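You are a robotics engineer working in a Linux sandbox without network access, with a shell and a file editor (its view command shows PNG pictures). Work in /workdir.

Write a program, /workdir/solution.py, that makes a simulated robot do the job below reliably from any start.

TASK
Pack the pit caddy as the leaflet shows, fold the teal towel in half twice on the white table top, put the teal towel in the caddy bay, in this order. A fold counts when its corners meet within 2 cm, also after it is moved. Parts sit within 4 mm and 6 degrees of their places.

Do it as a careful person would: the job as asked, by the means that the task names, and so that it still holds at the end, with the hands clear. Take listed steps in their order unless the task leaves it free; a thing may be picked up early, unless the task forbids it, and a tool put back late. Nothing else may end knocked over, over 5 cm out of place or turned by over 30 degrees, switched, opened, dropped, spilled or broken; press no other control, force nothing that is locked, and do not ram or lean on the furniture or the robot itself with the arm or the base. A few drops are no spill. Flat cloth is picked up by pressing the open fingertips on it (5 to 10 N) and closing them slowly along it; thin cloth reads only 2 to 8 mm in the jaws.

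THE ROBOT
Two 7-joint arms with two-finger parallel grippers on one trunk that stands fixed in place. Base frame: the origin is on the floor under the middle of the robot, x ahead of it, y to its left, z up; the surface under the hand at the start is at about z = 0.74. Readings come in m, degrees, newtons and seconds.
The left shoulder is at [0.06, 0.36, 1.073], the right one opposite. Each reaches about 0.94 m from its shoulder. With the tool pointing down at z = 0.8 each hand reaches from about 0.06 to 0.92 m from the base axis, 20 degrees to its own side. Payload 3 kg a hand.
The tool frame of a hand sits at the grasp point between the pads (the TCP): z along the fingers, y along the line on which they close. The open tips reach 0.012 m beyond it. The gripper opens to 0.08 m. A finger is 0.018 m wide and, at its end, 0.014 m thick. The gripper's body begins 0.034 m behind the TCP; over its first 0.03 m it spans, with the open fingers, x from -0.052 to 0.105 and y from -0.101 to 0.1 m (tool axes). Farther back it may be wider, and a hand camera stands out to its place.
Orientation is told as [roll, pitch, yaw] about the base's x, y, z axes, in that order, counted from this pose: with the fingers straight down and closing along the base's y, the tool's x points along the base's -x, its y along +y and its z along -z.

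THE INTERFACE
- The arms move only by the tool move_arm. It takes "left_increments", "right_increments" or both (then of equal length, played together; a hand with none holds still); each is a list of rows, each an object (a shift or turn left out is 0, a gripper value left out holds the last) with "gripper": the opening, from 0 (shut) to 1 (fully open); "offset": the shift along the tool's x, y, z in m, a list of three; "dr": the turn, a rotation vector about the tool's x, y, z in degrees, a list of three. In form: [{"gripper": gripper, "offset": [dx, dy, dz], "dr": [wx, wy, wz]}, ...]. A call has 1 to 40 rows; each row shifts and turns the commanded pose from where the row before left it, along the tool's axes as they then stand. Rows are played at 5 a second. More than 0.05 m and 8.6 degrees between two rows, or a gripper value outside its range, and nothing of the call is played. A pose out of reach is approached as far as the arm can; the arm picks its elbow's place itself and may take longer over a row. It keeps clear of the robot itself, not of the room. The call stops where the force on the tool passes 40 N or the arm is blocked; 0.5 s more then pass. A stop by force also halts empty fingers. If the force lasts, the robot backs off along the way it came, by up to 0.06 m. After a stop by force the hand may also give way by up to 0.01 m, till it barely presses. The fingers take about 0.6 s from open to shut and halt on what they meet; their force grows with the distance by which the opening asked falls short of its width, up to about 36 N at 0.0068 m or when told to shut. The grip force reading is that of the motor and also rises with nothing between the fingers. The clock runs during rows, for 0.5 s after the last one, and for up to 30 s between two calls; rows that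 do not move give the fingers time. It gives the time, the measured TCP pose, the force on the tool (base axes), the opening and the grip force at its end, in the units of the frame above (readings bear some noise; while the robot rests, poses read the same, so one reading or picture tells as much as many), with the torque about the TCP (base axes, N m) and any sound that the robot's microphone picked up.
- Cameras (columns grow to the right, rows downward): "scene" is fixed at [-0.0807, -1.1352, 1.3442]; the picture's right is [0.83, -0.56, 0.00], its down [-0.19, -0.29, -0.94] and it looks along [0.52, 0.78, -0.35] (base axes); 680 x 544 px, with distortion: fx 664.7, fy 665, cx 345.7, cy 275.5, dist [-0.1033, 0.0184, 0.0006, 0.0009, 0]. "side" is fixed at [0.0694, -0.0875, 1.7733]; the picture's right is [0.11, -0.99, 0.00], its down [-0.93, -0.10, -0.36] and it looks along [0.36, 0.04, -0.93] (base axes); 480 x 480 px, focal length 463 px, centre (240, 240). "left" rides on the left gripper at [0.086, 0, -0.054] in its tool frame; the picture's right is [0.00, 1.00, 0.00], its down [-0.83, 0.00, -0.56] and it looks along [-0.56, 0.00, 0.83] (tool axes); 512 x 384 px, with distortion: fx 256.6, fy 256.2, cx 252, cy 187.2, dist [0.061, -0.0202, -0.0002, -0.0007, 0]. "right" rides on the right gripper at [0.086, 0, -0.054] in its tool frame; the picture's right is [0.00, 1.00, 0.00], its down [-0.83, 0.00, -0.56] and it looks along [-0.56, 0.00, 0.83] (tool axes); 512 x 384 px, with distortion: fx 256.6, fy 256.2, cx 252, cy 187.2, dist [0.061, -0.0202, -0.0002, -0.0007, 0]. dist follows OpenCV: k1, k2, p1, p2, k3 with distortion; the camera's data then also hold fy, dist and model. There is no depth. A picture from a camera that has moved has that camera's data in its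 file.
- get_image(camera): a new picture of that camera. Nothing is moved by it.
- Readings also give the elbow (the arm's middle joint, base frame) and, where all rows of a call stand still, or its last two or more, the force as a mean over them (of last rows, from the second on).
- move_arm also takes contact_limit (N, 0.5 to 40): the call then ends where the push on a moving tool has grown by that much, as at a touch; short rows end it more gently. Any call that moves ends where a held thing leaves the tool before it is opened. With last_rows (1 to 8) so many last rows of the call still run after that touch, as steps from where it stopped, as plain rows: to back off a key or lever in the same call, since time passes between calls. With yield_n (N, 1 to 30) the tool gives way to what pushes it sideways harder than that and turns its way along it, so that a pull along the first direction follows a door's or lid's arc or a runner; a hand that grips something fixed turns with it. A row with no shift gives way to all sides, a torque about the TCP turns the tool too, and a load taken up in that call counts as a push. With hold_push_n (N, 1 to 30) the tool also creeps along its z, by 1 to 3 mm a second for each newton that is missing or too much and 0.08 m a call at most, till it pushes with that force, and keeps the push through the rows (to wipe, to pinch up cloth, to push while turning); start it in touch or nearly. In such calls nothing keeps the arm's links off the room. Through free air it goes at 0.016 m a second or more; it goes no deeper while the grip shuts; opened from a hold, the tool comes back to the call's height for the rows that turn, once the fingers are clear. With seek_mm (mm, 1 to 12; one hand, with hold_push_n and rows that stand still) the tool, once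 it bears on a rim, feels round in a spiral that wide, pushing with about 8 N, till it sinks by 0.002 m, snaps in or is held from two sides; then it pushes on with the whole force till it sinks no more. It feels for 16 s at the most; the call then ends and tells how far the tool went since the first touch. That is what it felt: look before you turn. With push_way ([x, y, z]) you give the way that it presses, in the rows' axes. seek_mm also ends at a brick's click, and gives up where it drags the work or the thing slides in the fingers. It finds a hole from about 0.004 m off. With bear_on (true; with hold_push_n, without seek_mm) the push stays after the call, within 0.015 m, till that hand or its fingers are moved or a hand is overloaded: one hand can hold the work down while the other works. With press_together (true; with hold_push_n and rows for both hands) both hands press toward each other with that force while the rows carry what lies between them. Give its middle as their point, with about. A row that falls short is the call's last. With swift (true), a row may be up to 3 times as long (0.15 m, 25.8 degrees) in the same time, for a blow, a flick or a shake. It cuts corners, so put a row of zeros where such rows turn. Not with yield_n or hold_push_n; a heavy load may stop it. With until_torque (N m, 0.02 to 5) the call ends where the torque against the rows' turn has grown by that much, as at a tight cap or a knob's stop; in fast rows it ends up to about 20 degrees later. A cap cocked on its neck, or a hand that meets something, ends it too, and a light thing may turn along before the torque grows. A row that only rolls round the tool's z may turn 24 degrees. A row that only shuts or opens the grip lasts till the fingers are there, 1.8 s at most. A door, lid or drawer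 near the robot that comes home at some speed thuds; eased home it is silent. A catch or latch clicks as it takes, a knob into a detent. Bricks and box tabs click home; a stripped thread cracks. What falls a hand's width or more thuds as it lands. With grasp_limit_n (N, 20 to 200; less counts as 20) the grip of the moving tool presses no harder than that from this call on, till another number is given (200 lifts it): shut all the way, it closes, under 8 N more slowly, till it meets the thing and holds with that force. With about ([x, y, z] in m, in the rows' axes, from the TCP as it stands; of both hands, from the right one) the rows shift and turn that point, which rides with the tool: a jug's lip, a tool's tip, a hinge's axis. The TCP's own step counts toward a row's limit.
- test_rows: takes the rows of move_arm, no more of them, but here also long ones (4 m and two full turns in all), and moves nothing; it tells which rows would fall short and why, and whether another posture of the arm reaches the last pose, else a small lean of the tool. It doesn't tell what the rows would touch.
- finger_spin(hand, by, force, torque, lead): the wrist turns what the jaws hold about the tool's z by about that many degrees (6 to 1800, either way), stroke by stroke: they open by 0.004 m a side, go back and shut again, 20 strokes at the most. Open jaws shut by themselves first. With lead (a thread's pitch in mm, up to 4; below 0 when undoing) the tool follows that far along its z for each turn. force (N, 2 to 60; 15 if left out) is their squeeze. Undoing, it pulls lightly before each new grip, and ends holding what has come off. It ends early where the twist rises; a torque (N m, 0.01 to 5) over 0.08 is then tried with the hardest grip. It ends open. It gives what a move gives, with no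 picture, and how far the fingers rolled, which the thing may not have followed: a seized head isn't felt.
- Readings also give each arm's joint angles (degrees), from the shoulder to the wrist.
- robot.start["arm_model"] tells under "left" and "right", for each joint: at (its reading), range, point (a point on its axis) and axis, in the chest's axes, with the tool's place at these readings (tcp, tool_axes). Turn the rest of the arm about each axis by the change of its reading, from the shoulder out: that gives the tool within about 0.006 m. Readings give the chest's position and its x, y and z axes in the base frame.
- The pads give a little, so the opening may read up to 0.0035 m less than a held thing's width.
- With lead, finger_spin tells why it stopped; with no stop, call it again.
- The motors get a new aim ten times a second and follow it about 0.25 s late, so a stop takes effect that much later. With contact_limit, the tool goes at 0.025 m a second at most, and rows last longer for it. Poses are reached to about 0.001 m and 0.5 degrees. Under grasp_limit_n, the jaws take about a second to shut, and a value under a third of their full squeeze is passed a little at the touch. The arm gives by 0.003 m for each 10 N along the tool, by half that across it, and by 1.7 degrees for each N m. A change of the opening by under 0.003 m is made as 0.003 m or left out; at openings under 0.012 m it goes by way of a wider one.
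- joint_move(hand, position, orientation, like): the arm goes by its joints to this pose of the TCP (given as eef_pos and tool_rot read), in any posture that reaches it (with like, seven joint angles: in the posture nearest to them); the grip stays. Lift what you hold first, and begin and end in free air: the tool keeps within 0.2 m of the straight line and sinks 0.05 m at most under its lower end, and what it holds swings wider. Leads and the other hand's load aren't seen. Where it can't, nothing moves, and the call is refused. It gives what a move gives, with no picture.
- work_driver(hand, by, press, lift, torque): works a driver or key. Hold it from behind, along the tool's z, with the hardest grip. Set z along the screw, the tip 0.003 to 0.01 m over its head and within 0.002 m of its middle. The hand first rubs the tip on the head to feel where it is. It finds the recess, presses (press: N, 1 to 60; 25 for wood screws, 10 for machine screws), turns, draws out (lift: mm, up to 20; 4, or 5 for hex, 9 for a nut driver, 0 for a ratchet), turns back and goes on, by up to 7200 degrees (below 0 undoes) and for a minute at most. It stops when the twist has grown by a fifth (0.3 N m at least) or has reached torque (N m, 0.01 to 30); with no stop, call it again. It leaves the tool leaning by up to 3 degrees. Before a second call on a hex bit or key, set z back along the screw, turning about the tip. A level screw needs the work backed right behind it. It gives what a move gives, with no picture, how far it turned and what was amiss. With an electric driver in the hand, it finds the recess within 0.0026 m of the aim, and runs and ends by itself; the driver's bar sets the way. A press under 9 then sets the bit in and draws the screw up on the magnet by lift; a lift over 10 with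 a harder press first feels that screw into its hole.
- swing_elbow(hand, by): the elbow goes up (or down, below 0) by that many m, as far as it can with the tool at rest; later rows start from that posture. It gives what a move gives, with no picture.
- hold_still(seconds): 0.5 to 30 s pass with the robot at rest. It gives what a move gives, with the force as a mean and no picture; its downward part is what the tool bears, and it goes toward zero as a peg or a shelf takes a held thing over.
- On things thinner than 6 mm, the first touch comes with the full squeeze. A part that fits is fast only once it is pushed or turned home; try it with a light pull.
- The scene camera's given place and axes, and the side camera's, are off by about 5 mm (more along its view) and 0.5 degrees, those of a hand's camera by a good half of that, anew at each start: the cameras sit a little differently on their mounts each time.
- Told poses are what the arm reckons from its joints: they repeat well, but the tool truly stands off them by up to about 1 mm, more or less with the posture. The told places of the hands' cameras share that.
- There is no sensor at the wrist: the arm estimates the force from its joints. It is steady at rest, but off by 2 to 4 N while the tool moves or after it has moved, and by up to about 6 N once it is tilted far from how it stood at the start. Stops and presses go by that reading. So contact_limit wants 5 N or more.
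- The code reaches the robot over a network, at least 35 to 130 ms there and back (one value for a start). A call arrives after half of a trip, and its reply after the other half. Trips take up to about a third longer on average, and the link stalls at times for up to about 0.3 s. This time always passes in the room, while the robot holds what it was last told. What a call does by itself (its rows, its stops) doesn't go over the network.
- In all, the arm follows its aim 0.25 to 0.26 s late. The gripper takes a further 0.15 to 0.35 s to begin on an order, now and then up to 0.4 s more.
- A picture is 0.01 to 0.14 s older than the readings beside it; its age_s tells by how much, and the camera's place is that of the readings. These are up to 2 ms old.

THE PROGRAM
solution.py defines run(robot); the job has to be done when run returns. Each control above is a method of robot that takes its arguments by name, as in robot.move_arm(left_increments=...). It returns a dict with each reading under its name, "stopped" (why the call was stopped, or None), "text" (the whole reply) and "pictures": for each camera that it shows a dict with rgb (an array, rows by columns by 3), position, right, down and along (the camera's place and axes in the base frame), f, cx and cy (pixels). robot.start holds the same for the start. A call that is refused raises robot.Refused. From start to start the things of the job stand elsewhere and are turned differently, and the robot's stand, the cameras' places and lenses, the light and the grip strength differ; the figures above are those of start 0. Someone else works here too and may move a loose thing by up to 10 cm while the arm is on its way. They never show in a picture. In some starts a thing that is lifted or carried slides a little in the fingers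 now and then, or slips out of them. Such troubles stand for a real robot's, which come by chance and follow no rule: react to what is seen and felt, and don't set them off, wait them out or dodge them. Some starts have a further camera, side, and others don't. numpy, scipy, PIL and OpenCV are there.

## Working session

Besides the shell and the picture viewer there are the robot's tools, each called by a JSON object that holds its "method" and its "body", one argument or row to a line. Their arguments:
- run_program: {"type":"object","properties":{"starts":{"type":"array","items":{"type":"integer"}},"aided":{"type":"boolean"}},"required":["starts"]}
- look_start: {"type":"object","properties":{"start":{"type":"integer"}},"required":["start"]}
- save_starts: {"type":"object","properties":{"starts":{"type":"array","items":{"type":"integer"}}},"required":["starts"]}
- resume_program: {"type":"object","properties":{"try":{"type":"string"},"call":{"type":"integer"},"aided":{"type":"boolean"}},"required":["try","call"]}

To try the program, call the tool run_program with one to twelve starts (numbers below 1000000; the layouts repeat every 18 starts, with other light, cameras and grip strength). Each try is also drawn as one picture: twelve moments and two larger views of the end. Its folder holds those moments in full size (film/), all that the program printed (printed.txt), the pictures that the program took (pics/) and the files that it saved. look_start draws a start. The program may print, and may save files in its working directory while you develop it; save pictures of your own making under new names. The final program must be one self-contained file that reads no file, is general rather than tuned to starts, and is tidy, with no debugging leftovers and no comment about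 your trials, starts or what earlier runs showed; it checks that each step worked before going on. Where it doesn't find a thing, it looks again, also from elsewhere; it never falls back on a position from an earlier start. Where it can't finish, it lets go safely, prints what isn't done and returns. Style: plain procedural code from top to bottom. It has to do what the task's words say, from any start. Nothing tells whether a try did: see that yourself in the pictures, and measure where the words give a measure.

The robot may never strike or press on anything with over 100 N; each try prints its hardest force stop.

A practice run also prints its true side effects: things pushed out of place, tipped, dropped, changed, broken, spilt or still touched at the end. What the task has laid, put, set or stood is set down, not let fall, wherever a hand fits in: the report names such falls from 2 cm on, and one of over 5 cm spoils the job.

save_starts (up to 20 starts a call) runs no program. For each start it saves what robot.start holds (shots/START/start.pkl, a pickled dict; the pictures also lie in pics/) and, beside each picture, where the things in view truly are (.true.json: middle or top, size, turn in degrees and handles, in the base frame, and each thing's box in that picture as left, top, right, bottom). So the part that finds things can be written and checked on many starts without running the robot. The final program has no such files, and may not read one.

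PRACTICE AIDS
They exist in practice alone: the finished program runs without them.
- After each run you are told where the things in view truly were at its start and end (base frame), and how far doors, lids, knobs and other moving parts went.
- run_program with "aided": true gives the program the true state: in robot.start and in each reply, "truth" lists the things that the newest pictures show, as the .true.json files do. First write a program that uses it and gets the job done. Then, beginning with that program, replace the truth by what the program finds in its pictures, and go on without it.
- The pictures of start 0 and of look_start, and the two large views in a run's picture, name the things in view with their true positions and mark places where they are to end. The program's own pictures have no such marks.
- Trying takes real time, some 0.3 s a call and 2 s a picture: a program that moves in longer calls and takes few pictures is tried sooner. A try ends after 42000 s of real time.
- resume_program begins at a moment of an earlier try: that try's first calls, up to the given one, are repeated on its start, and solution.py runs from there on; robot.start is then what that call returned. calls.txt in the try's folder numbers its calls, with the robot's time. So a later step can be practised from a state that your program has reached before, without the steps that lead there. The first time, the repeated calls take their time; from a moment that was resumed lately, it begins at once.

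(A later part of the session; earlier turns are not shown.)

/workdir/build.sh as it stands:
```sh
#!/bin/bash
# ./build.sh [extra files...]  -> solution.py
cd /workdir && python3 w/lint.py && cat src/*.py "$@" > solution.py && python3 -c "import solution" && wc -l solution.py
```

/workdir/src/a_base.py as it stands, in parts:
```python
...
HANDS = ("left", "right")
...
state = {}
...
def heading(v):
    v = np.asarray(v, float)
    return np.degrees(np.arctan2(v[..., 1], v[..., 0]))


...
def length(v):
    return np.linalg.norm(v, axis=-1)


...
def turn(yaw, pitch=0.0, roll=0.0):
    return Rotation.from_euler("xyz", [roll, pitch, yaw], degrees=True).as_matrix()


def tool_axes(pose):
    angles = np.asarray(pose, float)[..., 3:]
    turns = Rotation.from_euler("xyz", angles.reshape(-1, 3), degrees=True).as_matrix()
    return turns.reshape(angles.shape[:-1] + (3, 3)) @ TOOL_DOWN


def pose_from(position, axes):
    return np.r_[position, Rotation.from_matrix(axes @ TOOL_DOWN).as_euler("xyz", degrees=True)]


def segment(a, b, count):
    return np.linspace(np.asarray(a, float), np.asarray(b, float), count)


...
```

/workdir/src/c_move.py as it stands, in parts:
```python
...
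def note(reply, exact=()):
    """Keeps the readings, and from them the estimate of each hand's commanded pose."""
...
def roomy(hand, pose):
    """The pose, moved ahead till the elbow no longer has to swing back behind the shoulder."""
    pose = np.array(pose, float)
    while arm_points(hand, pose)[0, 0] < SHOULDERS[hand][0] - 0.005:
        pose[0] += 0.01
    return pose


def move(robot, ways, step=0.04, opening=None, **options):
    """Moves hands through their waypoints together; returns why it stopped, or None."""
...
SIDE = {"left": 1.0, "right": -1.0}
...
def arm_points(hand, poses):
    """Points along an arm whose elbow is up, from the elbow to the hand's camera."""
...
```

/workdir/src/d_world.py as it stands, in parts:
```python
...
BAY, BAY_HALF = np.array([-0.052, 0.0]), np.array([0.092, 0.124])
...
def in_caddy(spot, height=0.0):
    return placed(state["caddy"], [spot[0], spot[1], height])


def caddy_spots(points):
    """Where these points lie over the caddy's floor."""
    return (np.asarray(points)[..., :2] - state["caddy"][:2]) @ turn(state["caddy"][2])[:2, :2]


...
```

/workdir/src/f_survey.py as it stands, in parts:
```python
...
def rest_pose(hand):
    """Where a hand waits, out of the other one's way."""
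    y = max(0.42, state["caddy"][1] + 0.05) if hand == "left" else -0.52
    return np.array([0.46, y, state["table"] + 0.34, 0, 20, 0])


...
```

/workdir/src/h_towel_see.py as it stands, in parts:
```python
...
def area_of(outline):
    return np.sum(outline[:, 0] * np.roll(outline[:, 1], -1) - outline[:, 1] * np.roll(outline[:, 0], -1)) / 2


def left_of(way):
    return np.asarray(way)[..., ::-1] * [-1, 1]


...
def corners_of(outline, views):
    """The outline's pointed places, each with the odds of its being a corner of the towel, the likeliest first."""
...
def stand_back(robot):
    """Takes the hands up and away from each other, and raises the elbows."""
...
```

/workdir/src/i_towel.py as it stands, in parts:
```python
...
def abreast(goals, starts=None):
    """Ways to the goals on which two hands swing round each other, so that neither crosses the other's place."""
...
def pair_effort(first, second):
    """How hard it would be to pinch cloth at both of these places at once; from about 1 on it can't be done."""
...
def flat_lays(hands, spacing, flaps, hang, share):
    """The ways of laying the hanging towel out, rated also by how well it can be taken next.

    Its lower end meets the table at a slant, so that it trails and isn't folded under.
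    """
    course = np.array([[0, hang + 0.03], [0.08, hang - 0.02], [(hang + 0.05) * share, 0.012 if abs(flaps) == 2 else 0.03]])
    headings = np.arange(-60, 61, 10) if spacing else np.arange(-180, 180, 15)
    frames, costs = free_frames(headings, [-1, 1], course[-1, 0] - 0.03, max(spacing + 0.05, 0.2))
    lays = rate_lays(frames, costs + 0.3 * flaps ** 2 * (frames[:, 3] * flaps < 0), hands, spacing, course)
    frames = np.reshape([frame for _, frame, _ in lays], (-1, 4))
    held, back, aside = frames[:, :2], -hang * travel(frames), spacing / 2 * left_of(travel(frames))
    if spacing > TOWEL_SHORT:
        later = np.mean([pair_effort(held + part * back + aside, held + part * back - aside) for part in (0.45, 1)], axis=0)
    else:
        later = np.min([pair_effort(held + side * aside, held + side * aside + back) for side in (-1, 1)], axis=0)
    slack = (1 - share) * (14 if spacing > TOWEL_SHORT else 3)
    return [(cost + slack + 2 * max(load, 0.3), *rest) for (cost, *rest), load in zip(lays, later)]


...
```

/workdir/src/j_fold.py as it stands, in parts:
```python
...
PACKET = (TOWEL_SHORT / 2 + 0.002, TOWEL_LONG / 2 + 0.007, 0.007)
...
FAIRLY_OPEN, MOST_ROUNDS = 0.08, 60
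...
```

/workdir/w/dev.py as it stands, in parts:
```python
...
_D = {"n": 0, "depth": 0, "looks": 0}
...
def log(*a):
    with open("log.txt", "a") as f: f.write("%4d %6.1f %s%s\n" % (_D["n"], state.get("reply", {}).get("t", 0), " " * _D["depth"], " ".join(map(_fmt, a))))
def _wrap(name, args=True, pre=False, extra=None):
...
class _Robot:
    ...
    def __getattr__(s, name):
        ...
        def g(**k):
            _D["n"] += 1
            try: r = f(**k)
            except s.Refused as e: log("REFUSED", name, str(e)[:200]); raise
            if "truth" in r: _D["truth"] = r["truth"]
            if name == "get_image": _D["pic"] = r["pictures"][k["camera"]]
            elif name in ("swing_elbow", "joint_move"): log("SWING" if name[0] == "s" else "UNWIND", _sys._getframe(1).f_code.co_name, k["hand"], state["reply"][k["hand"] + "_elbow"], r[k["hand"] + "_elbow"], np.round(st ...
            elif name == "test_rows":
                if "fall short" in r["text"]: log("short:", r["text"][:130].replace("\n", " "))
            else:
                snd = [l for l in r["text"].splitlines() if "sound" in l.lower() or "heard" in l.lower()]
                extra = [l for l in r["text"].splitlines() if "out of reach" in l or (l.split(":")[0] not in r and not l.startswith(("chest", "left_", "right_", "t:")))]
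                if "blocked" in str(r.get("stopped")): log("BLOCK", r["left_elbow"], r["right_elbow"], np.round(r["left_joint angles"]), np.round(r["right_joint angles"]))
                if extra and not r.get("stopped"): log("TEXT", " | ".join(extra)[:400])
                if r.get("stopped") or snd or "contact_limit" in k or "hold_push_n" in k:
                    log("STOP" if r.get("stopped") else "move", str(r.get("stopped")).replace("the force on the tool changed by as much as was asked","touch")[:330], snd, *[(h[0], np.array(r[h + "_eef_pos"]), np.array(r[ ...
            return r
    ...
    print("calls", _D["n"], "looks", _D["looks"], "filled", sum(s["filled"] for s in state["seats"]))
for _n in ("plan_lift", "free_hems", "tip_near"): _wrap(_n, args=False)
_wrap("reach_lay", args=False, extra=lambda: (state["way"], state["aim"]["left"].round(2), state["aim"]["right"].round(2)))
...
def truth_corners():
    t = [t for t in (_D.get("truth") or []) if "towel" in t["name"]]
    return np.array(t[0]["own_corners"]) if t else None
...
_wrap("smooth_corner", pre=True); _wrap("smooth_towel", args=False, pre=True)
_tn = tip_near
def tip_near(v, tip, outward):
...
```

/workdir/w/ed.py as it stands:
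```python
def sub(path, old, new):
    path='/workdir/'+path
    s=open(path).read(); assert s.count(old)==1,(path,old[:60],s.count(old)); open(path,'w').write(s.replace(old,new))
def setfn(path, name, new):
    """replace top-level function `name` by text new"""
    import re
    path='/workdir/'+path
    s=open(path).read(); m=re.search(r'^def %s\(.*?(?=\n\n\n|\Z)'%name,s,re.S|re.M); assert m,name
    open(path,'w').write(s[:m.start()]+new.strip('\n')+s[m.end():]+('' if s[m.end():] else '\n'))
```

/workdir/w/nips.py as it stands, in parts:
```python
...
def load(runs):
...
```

```bash
cd /workdir && cat src/j_fold.py; cat w/t42.py | head -60; cat w/seq.py
```

```text
# ---------------------------------------------------------------- folding the towel
# Each fold is made by lifting the towel along its fold line, so that the halves hang side by side,
# and sweeping it down on the table with the fold leading.

# The towel after each fold: its size along the fold and across it, and how ragged its outline may be.
STRIP = (TOWEL_LONG + 0.003, TOWEL_SHORT / 2, 0.0103)
PACKET = (TOWEL_SHORT / 2 + 0.002, TOWEL_LONG / 2 + 0.007, 0.007)
LOOP_OPENING, LOOP_OUT, LOOP_PITCH, LOOP_TURN, LOOP_LIFT = 0.045, 0.004, -15, 18, 0.095
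RIDGE_REACH, RIDGE_TIPS, RIDGE_PITCH, RIDGE_SLOPE = 0.108, 0.042, -40, 22
GATE = np.array([BAY[0], -CADDY_HALF[1] - 0.065])
SCOOP_OPENING, SCOOP_ROLL, DRAW_LIFT = 0.03, 7, 0.14
FAIRLY_OPEN, MOST_ROUNDS = 0.08, 60


def sweep_course(hang, end):
    return np.array([[0, hang + 0.025], [0.8 * hang, 0.72 * hang], [1.45 * hang, end + 0.01], [1.45 * hang + 0.02, end]])


def ridge_ways(first, loop, outward):
    """The poses for the second fold: one hand pinches the loop and lifts it, the other takes the ridge that rises."""
    second, out = OTHER[first], np.concatenate([outward, np.zeros(outward.shape[:-1] + (4,))], -1)
    pinch = fingertips_down(loop + LOOP_OUT * outward, wrist_yaw(first, loop, heading(-outward))[0], LOOP_PITCH)
    take = raised(fingertips_down(loop - RIDGE_REACH * outward,
                                  wrist_yaw(second, loop, heading(outward))[0], RIDGE_PITCH), RIDGE_TIPS)
    lifted = pinch + [0, 0, LOOP_LIFT, 0, LOOP_TURN, 0]
    return {first: np.stack([pinch, lifted, lifted], -2),
            second: np.stack([raised(take, 0.06) - 0.07 * out, raised(take, 0.04) - 0.04 * out, take], -2)}


def ridge_effort(first, loop, outward):
    crossed = np.maximum(-SIDE[first] * outward[..., 1] - 0.35, 0)
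    return np.maximum(effort(ridge_ways(first, loop, outward)), 0.6 + 0.39 * cramped(first, loop)) + 10 * crossed


def strip_lays(leads, pitches, spacing):
    """The ways of laying the first fold, rated also by how well the second one can follow."""
    course = sweep_course(TOWEL_SHORT / 2 - 0.02, 0.012)
    frames, costs = free_frames(np.arange(-60, 61, 10), leads, course[-1, 0], TOWEL_LONG + 0.02)
    if len(frames):
        loops = frames[:, :2] + 0.015 * travel(frames)
        later = np.min([ridge_effort(hand, loops, travel(frames)) for hand in HANDS], axis=0)
        around = frames[:, None, :2] + np.array([[-0.28], [-0.2], [0.12]]) * travel(frames)[:, None]
        crowded = cKDTree(obstacles()).query(np.insert(around, 2, state["table"] + 0.1, axis=2))[0].min(axis=1) < 0.05
        costs += 2 * np.maximum(later, 0.6) + 2 * (later > 1) + crowded
    return rate_lays(frames, costs, HANDS, spacing, course, [[pitches[hand]] for hand in HANDS])


def fold_along(robot, corners):
    """Folds the spread towel along its length, measured from the side that trailed; False if the arms can't."""
    first, second = min(corners[:2], corners[2:], key=lambda side: side.sum(axis=0) @ state["way"])
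    inward, cloud = left_of(unit(second - first)), obstacles()
    ends = dict(zip(HANDS, sorted((first, second), key=lambda end: -end[1])))
    middles = {hand: ends[hand] + (TOWEL_SHORT / 2 - 0.002) * inward for hand in HANDS}
    across = unit(ends["left"] - ends["right"])
    onward = np.sign(-left_of(across) @ inward)

    def pose_at(hand, edge):
        spot = edge - SIDE[hand] * across * 0.012
        return fingertips_down(spot, wrist_yaw(hand, spot, heading(across) - 90 - 90 * SIDE[hand])[0], pitches[hand])

    options = []
    for pitches in (dict(zip(HANDS, pair)) for pair in lattice(NIP_PITCHES, NIP_PITCHES)):
        options.append((pitches, {hand: pose_at(hand, middles[hand]) for hand in HANDS}))
    for pitches, poses in sorted(options, key=lambda option: max(effort(approach(option[1])), 0.75)):
        lays = strip_lays([-1, 1], pitches, TOWEL_LONG - 0.04)
        if (lays and all(can_nip(*item) for item in poses.items())
                and free_hands(poses.values(), cloud) and can_approach(robot, poses)):
            break
    else:
        return False
    lead = min(lays, key=lambda lay: lay[0] + 0.4 * (lay[1][3] != onward))[1][3]
    if move(robot, approach(poses), opening=NIP_OPENING):
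        return True
    for hand in HANDS:
        view, outward = look(robot, hand), SIDE[hand] * across
        edge, base = edge_near(view, middles[hand], outward), edge_near(view, ends[hand] - 0.03 * outward, -inward)
        if edge is None or base is None:
            return False
        poses[hand] = pose_at(hand, edge + 0.7 * inward * ((base - ends[hand]) @ inward))
    nip(robot, poses)
    missed = {hand: pose for hand, pose in poses.items() if not has_cloth(hand)}
    leave_cloth(robot, list(missed), NIP_OPENING)
    if take_cloth(robot, missed, []) and lift(robot, HANDS, 0.185):
        spacing = pull_taut(robot, TOWEL_LONG)
        ways = all(map(has_cloth, HANDS)) and reach_lay(robot, strip_lays([lead], pitches, spacing))
        if ways and not move(robot, ways, step=0.014):
            leave_cloth(robot, HANDS)
            state.update(folds=1, towel=state["towel"] - 0.05 * state["way"])
            return True
    give_up(robot)
    return True


def packet_lays(pitches, spacing):
    """The ways of laying the second fold so that it points at the end of the caddy's bay."""
    course = sweep_course(TOWEL_LONG / 2 - 0.022, 0.014)
    before, aside, askew, lead = lattice(span(0.07, 0.19, 0.02), span(-0.04, 0.1, 0.02), np.arange(-30, 31, 10), [-1, 1]).T
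    way = direction(state["caddy"][2] + 90 + askew)
    ends = in_caddy(GATE)[:2] - way * before[:, None] - left_of(way) * aside[:, None]
    frames = np.c_[ends, heading(way * lead[:, None]), lead]
    rim = lattice(np.linspace(-course[-1, 0], 0, 4), [-0.08, 0.08])
    room = room_at(ends[:, None] + way[:, None] * rim[:, :1] + left_of(way)[:, None] * rim[:, 1:]).min(axis=1)
    swing = np.abs(frames[:, 2] + 90 - heading(state["aim"]["left"] - state["aim"]["right"]) % 360)
    costs = 0.006 * np.abs(askew) + 0.5 * np.abs(aside) / before + 0.001 * np.abs(wrap(swing)) + 3 * np.abs(before - 0.12)
    fit = (room > 0.01) & (np.abs(frames[:, 2]) < 115) & (np.abs(aside) < 0.6 * before)
    return rate_lays(frames[fit], costs[fit], HANDS, spacing, course, pitches, apart=0.04)


def take_ridge(robot, first, loop, outward):
    """Gets hold of the strip's fold line with both hands and brings it level; False if a hand misses."""
    second, ways = OTHER[first], ridge_ways(first, loop, outward)
    if not nip(robot, {first: ways[first][0]}) or go(robot, first, ways[first][1], step=0.01):
        return False
    for lower in (0.0, 0.012):
        if go(robot, second, *raised(ways[second][1:], -lower), step=0.025, opening=0.08):
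            return False
        note(robot.move_arm(**{second + "_increments": [{"gripper": part} for part in (0.7, 0.45, 0.2, 0.0)]}))
        if has_cloth(second, 4):
            pivot, pose = (raised(state["aim"][hand], 0.135) for hand in (first, second))
            tilt = Rotation.from_rotvec(np.r_[left_of(outward), 0] * RIDGE_SLOPE, degrees=True)
            level = {first: [np.r_[pivot[:4], -16, pivot[5]]],
                     second: [np.r_[pivot[:3] + tilt.apply(pose[:3] - pivot[:3]), 0, -20, pose[5]]]}
            return move(robot, level, step=0.015) in (None, "out of reach")
        set_jaws(robot, second, 0.08)
    return False


def fold_across(robot, loop, outward):
    """Folds the strip in half, given the middle of its folded side; False if the arms can't."""
    cloud = obstacles()
    for first in sorted(HANDS, key=lambda hand: ridge_effort(hand, loop, outward)):
        ways = ridge_ways(first, loop, outward)
        lead_in = approach({hand: raised(way[0], 0 if hand == first else -0.1) for hand, way in ways.items()}, 0.17)
        if (ridge_effort(first, loop, outward) < 1.15 and effort(lead_in) < 1.15
                and all(free_hands([*lead_in[hand], *ways[hand]], cloud, 0.08) for hand in HANDS)
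                and in_reach(robot, {hand: [*lead_in[hand], *raised(ways[hand], 0.003)] for hand in HANDS})):
            break
    else:
        return False
    if move(robot, lead_in, opening=LOOP_OPENING):
        return True
    note(robot.swing_elbow(hand=OTHER[first], by=0.2))
    seen = edge_near(look(robot, first), loop, outward)
    if seen is None:
        return False
    if take_ridge(robot, first, seen, outward) and all(map(has_cloth, HANDS)):
        aims = state["aim"]
        lays = packet_lays([[aims[hand][4], -25] for hand in HANDS], length((aims["left"] - aims["right"])[:2]))
        ways = reach_lay(robot, lays)
        if ways and not move(robot, ways, step=0.014):
            leave_cloth(robot, HANDS)
            hems = np.sign(left_of(state["way"]) @ (aims[OTHER[first]] - aims[first])[:2])
            state.update(folds=2, towel=state["towel"] - 0.08 * state["way"], hems=hems)
            return True
    give_up(robot)
    return True


def smooth_towel(robot, outline, corners):
    """Strokes the corners of the spread towel flat for as long as that opens it further.

    Returns its outline and corners then, and whether some of it must be folded under, out of the fingers' reach.
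    """
    tips, lacks = tips_of(outline)
    rough, missed = (lacks > 0.6 * NEAT_TIP) | ((tips - tips.mean(axis=0)) @ state["way"] > 0), 0
    while rough.any():
        area, sides = area_of(outline), unit(np.roll(tips, -1, axis=0) - tips)
        for k in sorted(np.flatnonzero(rough), key=lambda k: tips[k, 1]):
            missed += not smooth_corner(robot, tips[k], unit(sides[k - 1] - sides[k]), np.clip(2 * lacks[k] + 0.018, 0.07, 0.13))
        outline, corners = see_towel(robot)
        tips, lacks = tips_of(outline)
        rough = (lacks > NEAT_TIP) & (area_of(outline) > area + 0.002)
    return outline, corners, np.sum(lacks > NEAT_TIP) > missed


def fold_towel(robot):
    """Spreads the towel till it lies flat and folds it twice, starting anew whenever a fold isn't neat."""
    while state["rounds"] < MOST_ROUNDS:
        state["rounds"] += 1
        outline, corners = see_towel(robot)
        strip = loop_of(outline, state["way"], *STRIP) if state["folds"] == 1 else None
        spread = tucked = False
        if area_of(outline) > FAIRLY_OPEN:
            outline, corners, tucked = smooth_towel(robot, outline, corners)
            spread = tips_of(outline)[1].max() < NEAT_TIP
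        if not (strip and fold_across(robot, *strip) or spread and fold_along(robot, rectangle_of(outline)[0])):
            corners = [corner for hem in free_hems(outline, state["way"]) for corner in hem_corners(outline, hem)] + corners
            hands, spacing, flaps = lift_towel(robot, outline, corners)
            if hands:
                lay_flat(robot, hands, spacing, flaps, turn_over=tucked)
        if state["folds"] == 2:
            return
    raise Unfinished("the towel could not be folded neatly")


# ---------------------------------------------------------------- putting the towel away

def see_packet(robot):
    """Looks straight down at the folded towel and the caddy; returns the towel's outline, or None."""
    stand_back(robot)
    x, y = state["towel"]
    for ahead in (0.055, 0.11):
        place = np.r_[max(x + ahead, 0.42), (2 * y + state["caddy"][1]) / 3, state["table"] + SAFE_HEIGHT]
        view = look_from(robot, "left", np.r_[place, 0, 25, 0])
        outline = towel_outline([view], *work_area(), height=0.004)
        if outline is not None and follow_caddy(view):
            state["towel"] = centre_of(outline)
            break
    return outline


def draw_packet(robot, loop, outward, course):
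    """Scoops up the packet's fold and draws it along a course of places in the caddy's frame and heights.

    Most of the packet stays on what it lies on, which keeps the layers together.
    """
    roll = np.radians(SCOOP_ROLL)
    spots = np.array([in_caddy(spot)[:2] for spot in course[:, :2]])
    yaws = segment(wrap(heading(outward) - 90), state["caddy"][2], len(course) + 1)[1:]

    def way_for(loop, pitch):
        scoop = fingertips_down(loop + outward * (0.0095 - SCOOP_OPENING / 2), wrap(heading(outward) - 90), pitch)
        scoop += [0, 0, ground_at(loop) + roll * (SCOOP_OPENING / 2 + FINGERTIP[2]), -SCOOP_ROLL, 0, 0]
        return np.vstack([scoop, fingertips_down(spots, yaws, pitch) + course[:, 2:] * np.eye(6)[2]])

    cloud = obstacles()
    for pitch in sorted((-15, 12, 20), key=lambda pitch: max(effort({"left": way_for(loop, pitch)}), 0.5)):
        way = way_for(loop, pitch)
        if free_hands(way, cloud, SCOOP_OPENING, 0.002) and in_reach(robot, {"left": [raised(way[0], 0.12), *way]}):
            break
    else:
        return False
    if hop(robot, {"left": raised(way[0], 0.12)}, opening=SCOOP_OPENING):
        return False
    loop = edge_near(look(robot, "left"), loop, outward)
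    if loop is None:
        return False
    way = way_for(loop, pitch)
    done = nip(robot, {"left": way[0]}, -outward) and has_cloth("left", 4)
    if done:
        way[0] = raised(state["aim"]["left"], 0.01)
        done = not any(go(robot, "left", *stretch, step=0.012) for stretch in np.array_split(way, 2))
        state["way"] = direction(state["aim"]["left"][5] + 90)
    done = done and has_cloth("left")
    leave_cloth(robot, ["left"], 0.026)
    return done


def smooth_packet(robot, loop, outward):
    """Strokes the packet flat where its corners lie on each other."""
    aside = state["hems"] * left_of(outward)
    smooth_corner(robot, loop - PACKET[1] * outward + PACKET[0] / 2 * aside, unit(aside - outward), 0.08)


def stow_course(grip, lined_up):
    """The course on which the packet is drawn up to the bay's end, or from there over the wall into the bay."""
    if lined_up:
        over = np.array([[-0.165, 0.07], [-0.14, 0.085], [-0.10, 0.085], [-0.04, 0.055], [0.02, 0.035], [0.086, 0.018]])
        return np.c_[np.full(len(over), BAY[0]), over][over[:, 0] > min(grip[1] + 0.015, 0.08)]
    goal = np.r_[GATE[0], max(GATE[1] - 0.02, grip[1] + 0.05)]
    return np.c_[goal - np.outer([1.3, 0.5, 0], unit(goal - grip)) * DRAW_LIFT, [DRAW_LIFT, 0.65 * DRAW_LIFT, 0.014]]


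def stow_towel(robot):
    """Draws the packet up to the bay's end and then into it, looking at it after each step; False if it isn't neat."""
    lined_up = smooth = False
    for _ in range(9):
        outline = see_packet(robot)
        if outline is None:
            break
        in_bay = (np.abs(caddy_spots(outline) - BAY) < BAY_HALF + 0.002).all()
        packet = loop_of(outline, state["way"], *PACKET[:2], PACKET[2] + 0.003 * (in_bay and not smooth or not lined_up))
        if packet is None or in_bay and smooth:
            return packet is not None
        if in_bay or not lined_up:
            smooth_packet(robot, *packet)
        smooth = in_bay
        if not in_bay and draw_packet(robot, *packet, stow_course(caddy_spots(packet[0] - 0.02 * packet[1]), lined_up)):
            state["towel"], lined_up = state["aim"]["left"][:2] - 0.08 * state["way"], True
    return False


def pack_towel(robot):
    chart_table(robot)
    fold_towel(robot)
    while not stow_towel(robot):
        fold_towel(robot)
from lk import *
import time
class R:
    class Refused(Exception): pass
S.in_reach=lambda r,w:True; S.make_way=lambda r,h:None
for run,n,a,b in (('097_start50',698,[ 0.6575,-0.2196],[0.6777,0.1678]),('097_start52',858,[0.5051,0.1561],[0.5475,-0.2166]),('097_start57',961,[ 0.6372,-0.1634],[0.616,0.2204])):
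    L=[L for L in looks(run) if L['n']==n][0]
    S.state.update(pickle.load(open('/workdir/runs/%s/state.pkl'%run,'rb'))); S.state.update(L['state'])
    first,second=np.array(a),np.array(b); inward=S.left_of(S.unit(second-first)); ends=dict(zip(S.HANDS,sorted((first,second),key=lambda e:-e[1]))); across=S.unit(ends['left']-ends['right'])
    print(run,S.state['caddy'],S.state['leaflet'])
    for pp in S.lattice(S.NIP_PITCHES,S.NIP_PITCHES):
        P=dict(zip(S.HANDS,pp)); poses={h:S.fingertips_down(sp,S.wrist_yaw(h,sp,S.heading(across)-90-90*S.SIDE[h])[0],P[h]) for h in S.HANDS for sp in [ends[h]+.135*inward-S.SIDE[h]*across*.012]}
        print(pp,len(S.strip_lays([-1,1],P,.35)),[S.can_nip(*i) for i in poses.items()],[round(S.clearance(S.raised(p,.003),.045,S.obstacles()),3) for p in poses.values()],S.effort(S.approach(poses)))
import sys,re,glob,numpy as np
def arr(s): return np.array([float(x) for x in re.findall(r'-?\d+\.?\d*(?:e-?\d+)?',s)])
for d in sorted(sum((glob.glob('/workdir/runs/%s*'%a) for a in sys.argv[1:]),[])):
    out=[];tc=None;last=None
    for l in open(d+'/log.txt'):
        w=l.split()
        if len(w)<3: continue
        if w[2]=='TRUE':
            tc=arr(l[l.index('['):l.index(']')]).reshape(4,3)
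            if last=='F':
                out[-1]+='(%d,%d)'%tuple(1000*np.linalg.norm(tc[[0,2]]-tc[[1,3]],axis=1)); last=None
        elif w[2]=='HANG':
            m=re.search(r'\[\[(.*?)\], ([\d.]+)',l); n=len(m[1].split(',')) if m[1] else 0
            if out and out[-1]=='l': out[-1]='%d'%(100*float(m[2])) if n==2 else 'one' if n else 'lost'
        elif w[2]=='>' and w[3]=='lift_towel': out.append('l')
        elif w[2]=='>' and w[3]=='fold_along': out.append('F'); last='F'
        elif w[2]=='fold_along' and 'False' in l: out[-1]='f!'; last=None
        elif w[2]=='>' and w[3]=='fold_across': out.append('X')
        elif w[2]=='>' and w[3]=='smooth_towel': out.append('S')
        elif w[2]=='smooth_corner': out[-1]+={'True':'+','False':'-','None':'?'}[w[4]]
        elif w[2]=='free_hems' and l.count('[[')>0 and not(out and out[-1][0]=='S'): out.append('h')
        elif w[2]=='fold_across' and 'False' in l: out[-1]='x!'
        elif w[2]=='RIDGE': out[-1]+='%s[%s]'%(w[3][0],','.join('%.1f'%(1000*x) for x in arr(w[5])[::1 if w[3]=='left' else -1]))
        elif w[2]=='>' and w[3]=='give_up': out.append('giveup')
        elif w[2]=='GAP': out.append('%s%s'%(w[3][0].upper(),w[4]))
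        elif w[2]=='draw_packet' and 'False' in l: out.append('d!')
        elif w[2]=='STOWED': out.append('|')
    print(d[-11:],' '.join(out))
```

```bash
cd /workdir && sed -n '/^def corner_nips/,/^def inner_spots/p' src/i_towel.py; cat w/t33.py; cat w/lk.py
```

```text
def corner_nips(hand, corner, facing):
    """Poses for pinching a corner, with the hand facing about that way.

    A flat corner is scooped up from outside. Where the cloth lies in folds, the fingers close across
    the tip, so that they catch nothing else.
    """
    if corner["flat"]:
        closings = heading(corner["inward"]) + np.array([-44, 0, 44]) * (1 if corner["square"] else 0.6)
        spots = corner["tip"] + 0.017 * corner["inward"] + direction(closings) * (FLAP - NIP_OPENING / 2 - 0.012)
    else:
        closings = heading(corner["inward"]) + np.array([65, 90, 115])
        spots = np.tile(corner["tip"] + 0.026 * corner["inward"], (3, 1))
    yaws = wrist_yaw(hand, spots, facing + wrap(closings - 90 - facing, 180))[0]
    return np.vstack([fingertips_down(spots, yaws, pitch) for pitch in NIP_PITCHES])


def cramped(hand, spots):
    """From 0 to 1, how near these spots are to the shoulder, where the arm presses less gently."""
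    return ramp(length(spots[..., :2] - SHOULDERS[hand][:2]), 0.53, 0.35)


def can_nip(hand, pose):
    return pose[0] > state["front"] + 0.03 and length(pose[:2] - SHOULDERS[hand][:2]) > 0.34


def make_way(robot, hands):
    """Takes the other hand to its resting place if only one is to work."""
    if len(hands) == 1:
        hop(robot, {OTHER[hand]: rest_pose(OTHER[hand]) for hand in hands}, opening=0.08)


def free_hands(poses, cloud, opening=NIP_OPENING, margin=0.012):
    return all(clearance(raised(pose, 0.003), opening, cloud) > margin for pose in poses)


def nip(robot, poses, inward=None):
    """Presses the open fingertips on the cloth, pinches it up and takes them off the table.

    Given the way from a hem into the cloth, the inner finger stays put and the outer one goes the whole way.
    """
    def rise(by):
        move(robot, {hand: [raised(state["aim"][hand], by)] for hand in poses})

    def rows(hand):
        width = state["width"][hand]
        count = int(np.ceil(width / 0.005 - 0.1))
        slide = 0 if inward is None else np.sign(tool_axes(poses[hand])[:2, 1] @ inward) * width / count / 2
        closing = [{"gripper": float(opening / 0.08), "offset": [0, float(slide), 0]}
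                   for opening in np.linspace(width, 0, count + 1)[1:]]
        return [{}] * 3 + closing + [{}]

    if move(robot, {hand: [raised(pose, 0.03)] for hand, pose in poses.items()}, step=0.03):
        return False
    trust_readings(*poses)
    if move(robot, {hand: [raised(pose, 0.005)] for hand, pose in poses.items()}, contact_limit=8) == "out of reach":
        return False
    down = unit(sum(-UP @ tool_axes(pose) for pose in poses.values()))
    reply = robot.move_arm(**{hand + "_increments": rows(hand) for hand in poses},
                           hold_push_n=NIP_PUSH, push_way=down.tolist(), grasp_limit_n=200)
    note(reply, exact=poses)
    if reply["stopped"]:
        rise(0.002)
        note(robot.move_arm(**{hand + "_increments": [{"gripper": 0.0}] for hand in poses}))
    rise(0.006)
    return all(map(has_cloth, poses))


def has_cloth(hand, layers=1):
    """Whether at least so many layers of cloth lie between the fingers."""
    return {1: 0.0007, 4: 0.003}[layers] < state["width"][hand] < 0.03


def leave_cloth(robot, hands, opening=0.06):
    if hands:
        note(robot.move_arm(**{hand + "_increments": [{"gripper": opening / 0.08}] for hand in hands}))
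        move(robot, {hand: [raised(state["aim"][hand], 0.06)] for hand in hands}, step=0.02)


def take_cloth(robot, poses, scoops):
    """Pinches the cloth with each hand at its pose; lets go again unless all of them get hold of it.

    A scooped hem that reads thick is only wedged between the fingers, and is taken anew.
    """
    for hand, pose in poses.items():
        for thickest in (0.007 if hand in scoops else 1, 1, 1):
            if nip(robot, {hand: pose}) and state["width"][hand] < thickest:
                break
            leave_cloth(robot, [hand], NIP_OPENING)
        else:
            leave_cloth(robot, list(poses))
            return False
    return True


def pair_merit(outline, first, second):
    """How much it promises to lift the towel by these two points of its outline.

    The ends of a side are best, those of a long one once the towel is fairly open. The ends of a
    diagonal lead nowhere, and neither does the same span twice running, unless it is a whole long side.
    """
    gap = length(second - first)
    beside = (outline - first) @ left_of(unit(second - first))
    is_side = ramp(min(beside.max(), -beside.min()), 0.06, 0.015) * ramp(gap, 0.42, 0.395)
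    diagonal = ramp(gap / length(outline[::5, None] - outline[::5]).max(), 0.85, 1)
    is_long = ramp(gap, 0.28, 0.32)
    repeated = gap < TOWEL_LONG - 0.02 and -0.01 < gap - state["spacing"] < 0.06
    promise = is_side * (1 - 0.8 * diagonal) * (1 + 1.5 * is_long * ramp(area_of(outline), 0.06, 0.08))
    return (0.01 + 0.29 * ramp(area_of(outline), 0.09, 0.07) + promise) * (1 - 0.65 * repeated) * ramp(gap, 0.06, 0.2)


def inner_spots(outline):
from lk import *
import time
class R:
    class Refused(Exception): pass
run='096_start45'
Ls=[L for L in looks(run) if L['by'] in('<listcomp>','see_towel')]
st=pickle.load(open('/workdir/runs/%s/state.pkl'%run,'rb'))
S.in_reach=lambda r,w:True; S.make_way=lambda r,h:None
for i in list(range(0,12,4))+[len(Ls)-2]:
    a,b=Ls[i],Ls[i+1]; S.state.update(st); S.state.update(b['state'])
    if S.state['way'] is None: S.state['way']=np.zeros(2)
    vs=[view(a),view(b)]; o=S.towel_outline(vs,*S.work_area()); t=time.time(); cs=S.corners_of(o,vs); p=S.plan_lift(R,o,cs)
    print(a['n'],[round(c['score'],2) for c in cs],{h:q.round(2) for h,q in p[1].items()},bool(p[0]),round(time.time()-t,1))
t=time.time(); print(len(S.flat_lays(list(S.HANDS),.24,0,.35,1.)),len(S.flat_lays(list(S.HANDS),.24,0,.35,.85)),time.time()-t)
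print(S.roomy('left',[.36,.1,1.1,0,-3,-90]),S.roomy('right',[.4,-.3,1.04,0,-15,90]))
import sys; sys.path.insert(0,'/workdir')
import pickle, numpy as np, cv2
import solution as S
S.log=lambda *a: None
def looks(run):
    import glob; out=[]
    for name in sorted(glob.glob('/workdir/runs/%s/looks*.pkl'%run)):
        f=open(name,'rb')
        while True:
            try: out.append(pickle.load(f))
            except EOFError: break
    return out
def view(L):
    v=S.make_view({**L['pic'],'rgb':cv2.imdecode(L['png'],1)},L['mount']); v['pose']=L['pose']; v['hidden']=S.finger_mask(v,L['pose'],L['width']); return v
def sheet(items,cols,out='/workdir/w/a.png',scale=1):
    ims=[]
    for t,im in items:
        im=cv2.resize(np.ascontiguousarray(im),None,fx=scale,fy=scale,interpolation=cv2.INTER_AREA); cv2.putText(im,t,(4,16),0,.5,(0,255,255),1); ims.append(im)
    while len(ims)%cols: ims.append(ims[0]*0)
    cv2.imwrite(out,np.vstack([np.hstack(ims[i:i+cols]) for i in range(0,len(ims),cols)]))
def bgr(L): return cv2.imdecode(L['png'],1)[:,:,::-1]
```

```bash
cd /workdir/w && cat > p10.py <<'EOF'
from ed import *
sub('src/i_towel.py','''        later = np.mean([pair_effort(held + part * back + aside, held + part * back - aside) for part in (0.45, 1)], axis=0)
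''','''        middle, end = (pair_effort(held + part * back + aside, held + part * back - aside) for part in (0.45, 1))
        later = np.maximum(middle, (middle + end) / 2)
''')
s=open('dev.py').read()
s=s[:s.index('_tn = tip_near')]
s=s.replace('("plan_lift", "free_hems", "tip_near")','("plan_lift", "free_hems")')
s+='''_tips = tips_of
def tips_of(o):
    r = _tips(o)
    if _sys._getframe(1).f_code.co_name == "smooth_towel": log("LACKS", (r[1] * 1000).round(1), round(area_of(o), 4))
    return r
_wrap("stroke", args=False)
'''
open('dev.py','w').write(s)
EOF
python3 p10.py && cat > e4.py <<'EOF'

# ---- batch: own acceptance, truth only logged
ROUNDS = 26
def tgap(robot, tag):
    c = truth_corners(); w = state["way"]
    if c is None or not w.any(): log("GAP", tag, "none"); return 1.0
    d = c - c.mean(0); g = length(c[:, None] - c).max()
    log("GAP", tag, round(g * 1000), np.round(np.c_[d[:, :2] @ w, d[:, :2] @ left_of(w), c[:, 2] - .74] * 1000).ravel()); return g
_tr = take_ridge
def take_ridge(robot, first, *a):
    log("JOINTS", *[np.round(state["reply"][h + "_joint angles"]) for h in HANDS])
    r = _tr(robot, first, *a)
    log("RIDGE", first, r, state["width"], state["pose"], *[np.round(state["reply"][h + "_joint angles"]) for h in HANDS]); return r
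_sp = see_packet
def see_packet(robot):
    o = _sp(robot); _D["g"] = tgap(robot, "bay" if o is not None and (np.abs(caddy_spots(o) - BAY) < BAY_HALF + 0.002).all() else "table")
    return o
_st = stow_towel
def stow_towel(robot):
    r = _st(robot); log("STOWED", r, _D["g"]); return r
_smp = smooth_packet
def smooth_packet(robot, loop, outward):
    c = truth_corners(); tip = loop - PACKET[1] * outward + PACKET[0] / 2 * state["hems"] * left_of(outward)
    log("PTIP", tip, None if c is None else (c[:, :2].mean(0) - tip) * 1000); return _smp(robot, loop, outward)
_ft = pack_towel
def pack_towel(robot):
    state["rounds"] = MOST_ROUNDS - ROUNDS; log("PACKED"); _ft(robot); log("DONE")
    print("rounds", state["rounds"] - MOST_ROUNDS + ROUNDS, "gap", _D["g"])
EOF
cd .. && ./build.sh && cat > w/t43.py <<'EOF'
# fake-robot crash test of the towel part
from lk import *
from scipy.spatial.transform import Rotation
import time
run='097_start50'
st=pickle.load(open('/workdir/runs/%s/state.pkl'%run,'rb')); S.state.update(st); S.state.update(failed=[],rounds=0,folds=0,way=np.array([1.,0]))
class R:
    class Refused(Exception): pass
    pose={h:S.rest_pose(h) for h in S.HANDS}; w={h:.08 for h in S.HANDS}; n=0
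    def rep(s):
        d={'stopped':None,'text':'','t':0}
        for h in S.HANDS: d.update({h+'_eef_pos':list(s.pose[h][:3]),h+'_tool_rot':list(s.pose[h][3:]),h+'_gripper_width':max(s.w[h],.0035),h+'_elbow':S.arm_points(h,s.pose[h])[0],h+'_joint angles':[0]*7})
        return d
    def move_arm(s,**k):
        import json; json.dumps(k); s.n+=1
        for h in S.HANDS:
            rows=k.get(h+'_increments',[]); assert len(rows)<=40
            for r in rows:
                A=S.tool_axes(s.pose[h]); o=np.array(r.get('offset',[0,0,0.])); dr=np.array(r.get('dr',[0,0,0.])); assert np.linalg.norm(o)<=.05 and np.linalg.norm(dr)<=8.6,(o,dr)
                s.pose[h]=S.pose_from(s.pose[h][:3]+A@o,A@Rotation.from_rotvec(dr,degrees=True).as_matrix())
                if 'gripper' in r: s.w[h]=r['gripper']*.08
        assert any(h+'_increments' in k for h in S.HANDS)
        return s.rep()
    def test_rows(s,**k): return {'text':''}
    def swing_elbow(s,**k): return s.rep()
r=R(); S.state['aim']={}; S.note(r.rep())
def rect(c,a,b,yaw,cut=0):
    P=np.array([[-a,-b],[a,-b],[a,b-cut],[a-cut,b],[-a,b],[-a,-b]])/2; L=np.vstack([S.segment(p,q,int(np.linalg.norm(q-p)/.002)+2)[:-1] for p,q in zip(P,P[1:])]); return c+L@S.turn(yaw)[:2,:2].T
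seq=iter([.12,.12,.06,0,0,0,0,0])
def see_towel(robot):
    S.stand_back(robot); x,y=.5,-.1
    S.move(robot,S.abreast({h:S.roomy(h,[x-.09*s,y+.145*s,1.1,0,-3,-90*s]) for h,s in S.SIDE.items()}),opening=.08)
    o=rect(S.state['towel'],.389,.275/(1+S.state['folds']),S.heading(S.state['way'])+90,next(seq)); S.flatness=lambda *a:1
    print('see',S.state['folds'],S.tips_of(o)[1]); return o,S.corners_of(o,[])
def see_packet(robot):
    S.stand_back(robot); c=S.state['towel']
    if np.abs(S.caddy_spots(c)-S.BAY).max()<.03: c=S.in_caddy(S.BAY)[:2]
    print('packet',S.caddy_spots(c)); return rect(c,.2,.14,S.heading(S.state['way']))
S.see_towel=see_towel; S.see_packet=see_packet; S.look=lambda *a:None; S.edge_near=lambda v,s,o:s; S.chart_table=lambda r:None
for n in ('stroke','smooth_corner','fold_along','fold_across','lay_flat','draw_packet','give_up','stow_towel'):
    def w(f,n):
        def g(*a,**k):
            t=time.time(); x=f(*a,**k); print(n,x,round(time.time()-t,1)); return x
        return g
    setattr(S,n,w(getattr(S,n),n))
S.state['towel']=np.array([.52,S.state['caddy'][1]-.42]); S.pack_towel(r); print(r.n)
EOF
cd w && python3 t43.py
```

```text
dup []
undefined set() shadow {('fill_seat', 'lift'), ('project', 'flat'), ('likeness', 'product'), ('add', 'shift'), ('sight_lines', 'flat'), ('straight_run', 'run'), ('seat_goal', 'lift'), ('finger_mask', 'block')}
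unused ['on_level'] long lines 15
2297 solution.py
see 0 [3.45472122e-02 0.00000000e+00 0.00000000e+00 2.48533308e-09]
stroke True 0.0
smooth_corner True 0.0
stroke True 0.0
smooth_corner True 0.0
stroke True 0.0
smooth_corner True 0.0
see 0 [3.45472122e-02 0.00000000e+00 0.00000000e+00 2.48533308e-09]
lay_flat None 0.2
see 0 [3.52125901e-09 3.52125901e-09 2.12132034e-02 0.00000000e+00]
stroke True 0.0
smooth_corner True 0.0
stroke True 0.0
smooth_corner True 0.0
stroke True 0.0
smooth_corner True 0.0
see 0 [3.52125901e-09 3.52125901e-09 0.00000000e+00 0.00000000e+00]
fold_along True 0.6
see 1 [0.1285 0.1285 0.1285 0.1285]
fold_across True 0.1
packet [-0.057  -0.4427]
stroke True 0.0
smooth_corner True 0.0
draw_packet True 0.0
packet [-0.0464125 -0.2927   ]
draw_packet True 0.0
packet [-5.20000000e-02  1.00689686e-17]
stroke True 0.0
smooth_corner True 0.1
packet [-5.20000000e-02  1.00689686e-17]
stow_towel True 0.2
146
```

```bash
cd /workdir && ./build.sh w/dev.py w/e4.py
```

```text
dup []
undefined set() shadow {('finger_mask', 'block'), ('straight_run', 'run'), ('sight_lines', 'flat'), ('seat_goal', 'lift'), ('likeness', 'product'), ('fill_seat', 'lift'), ('add', 'shift'), ('project', 'flat')}
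unused ['on_level'] long lines 15
2467 solution.py
```

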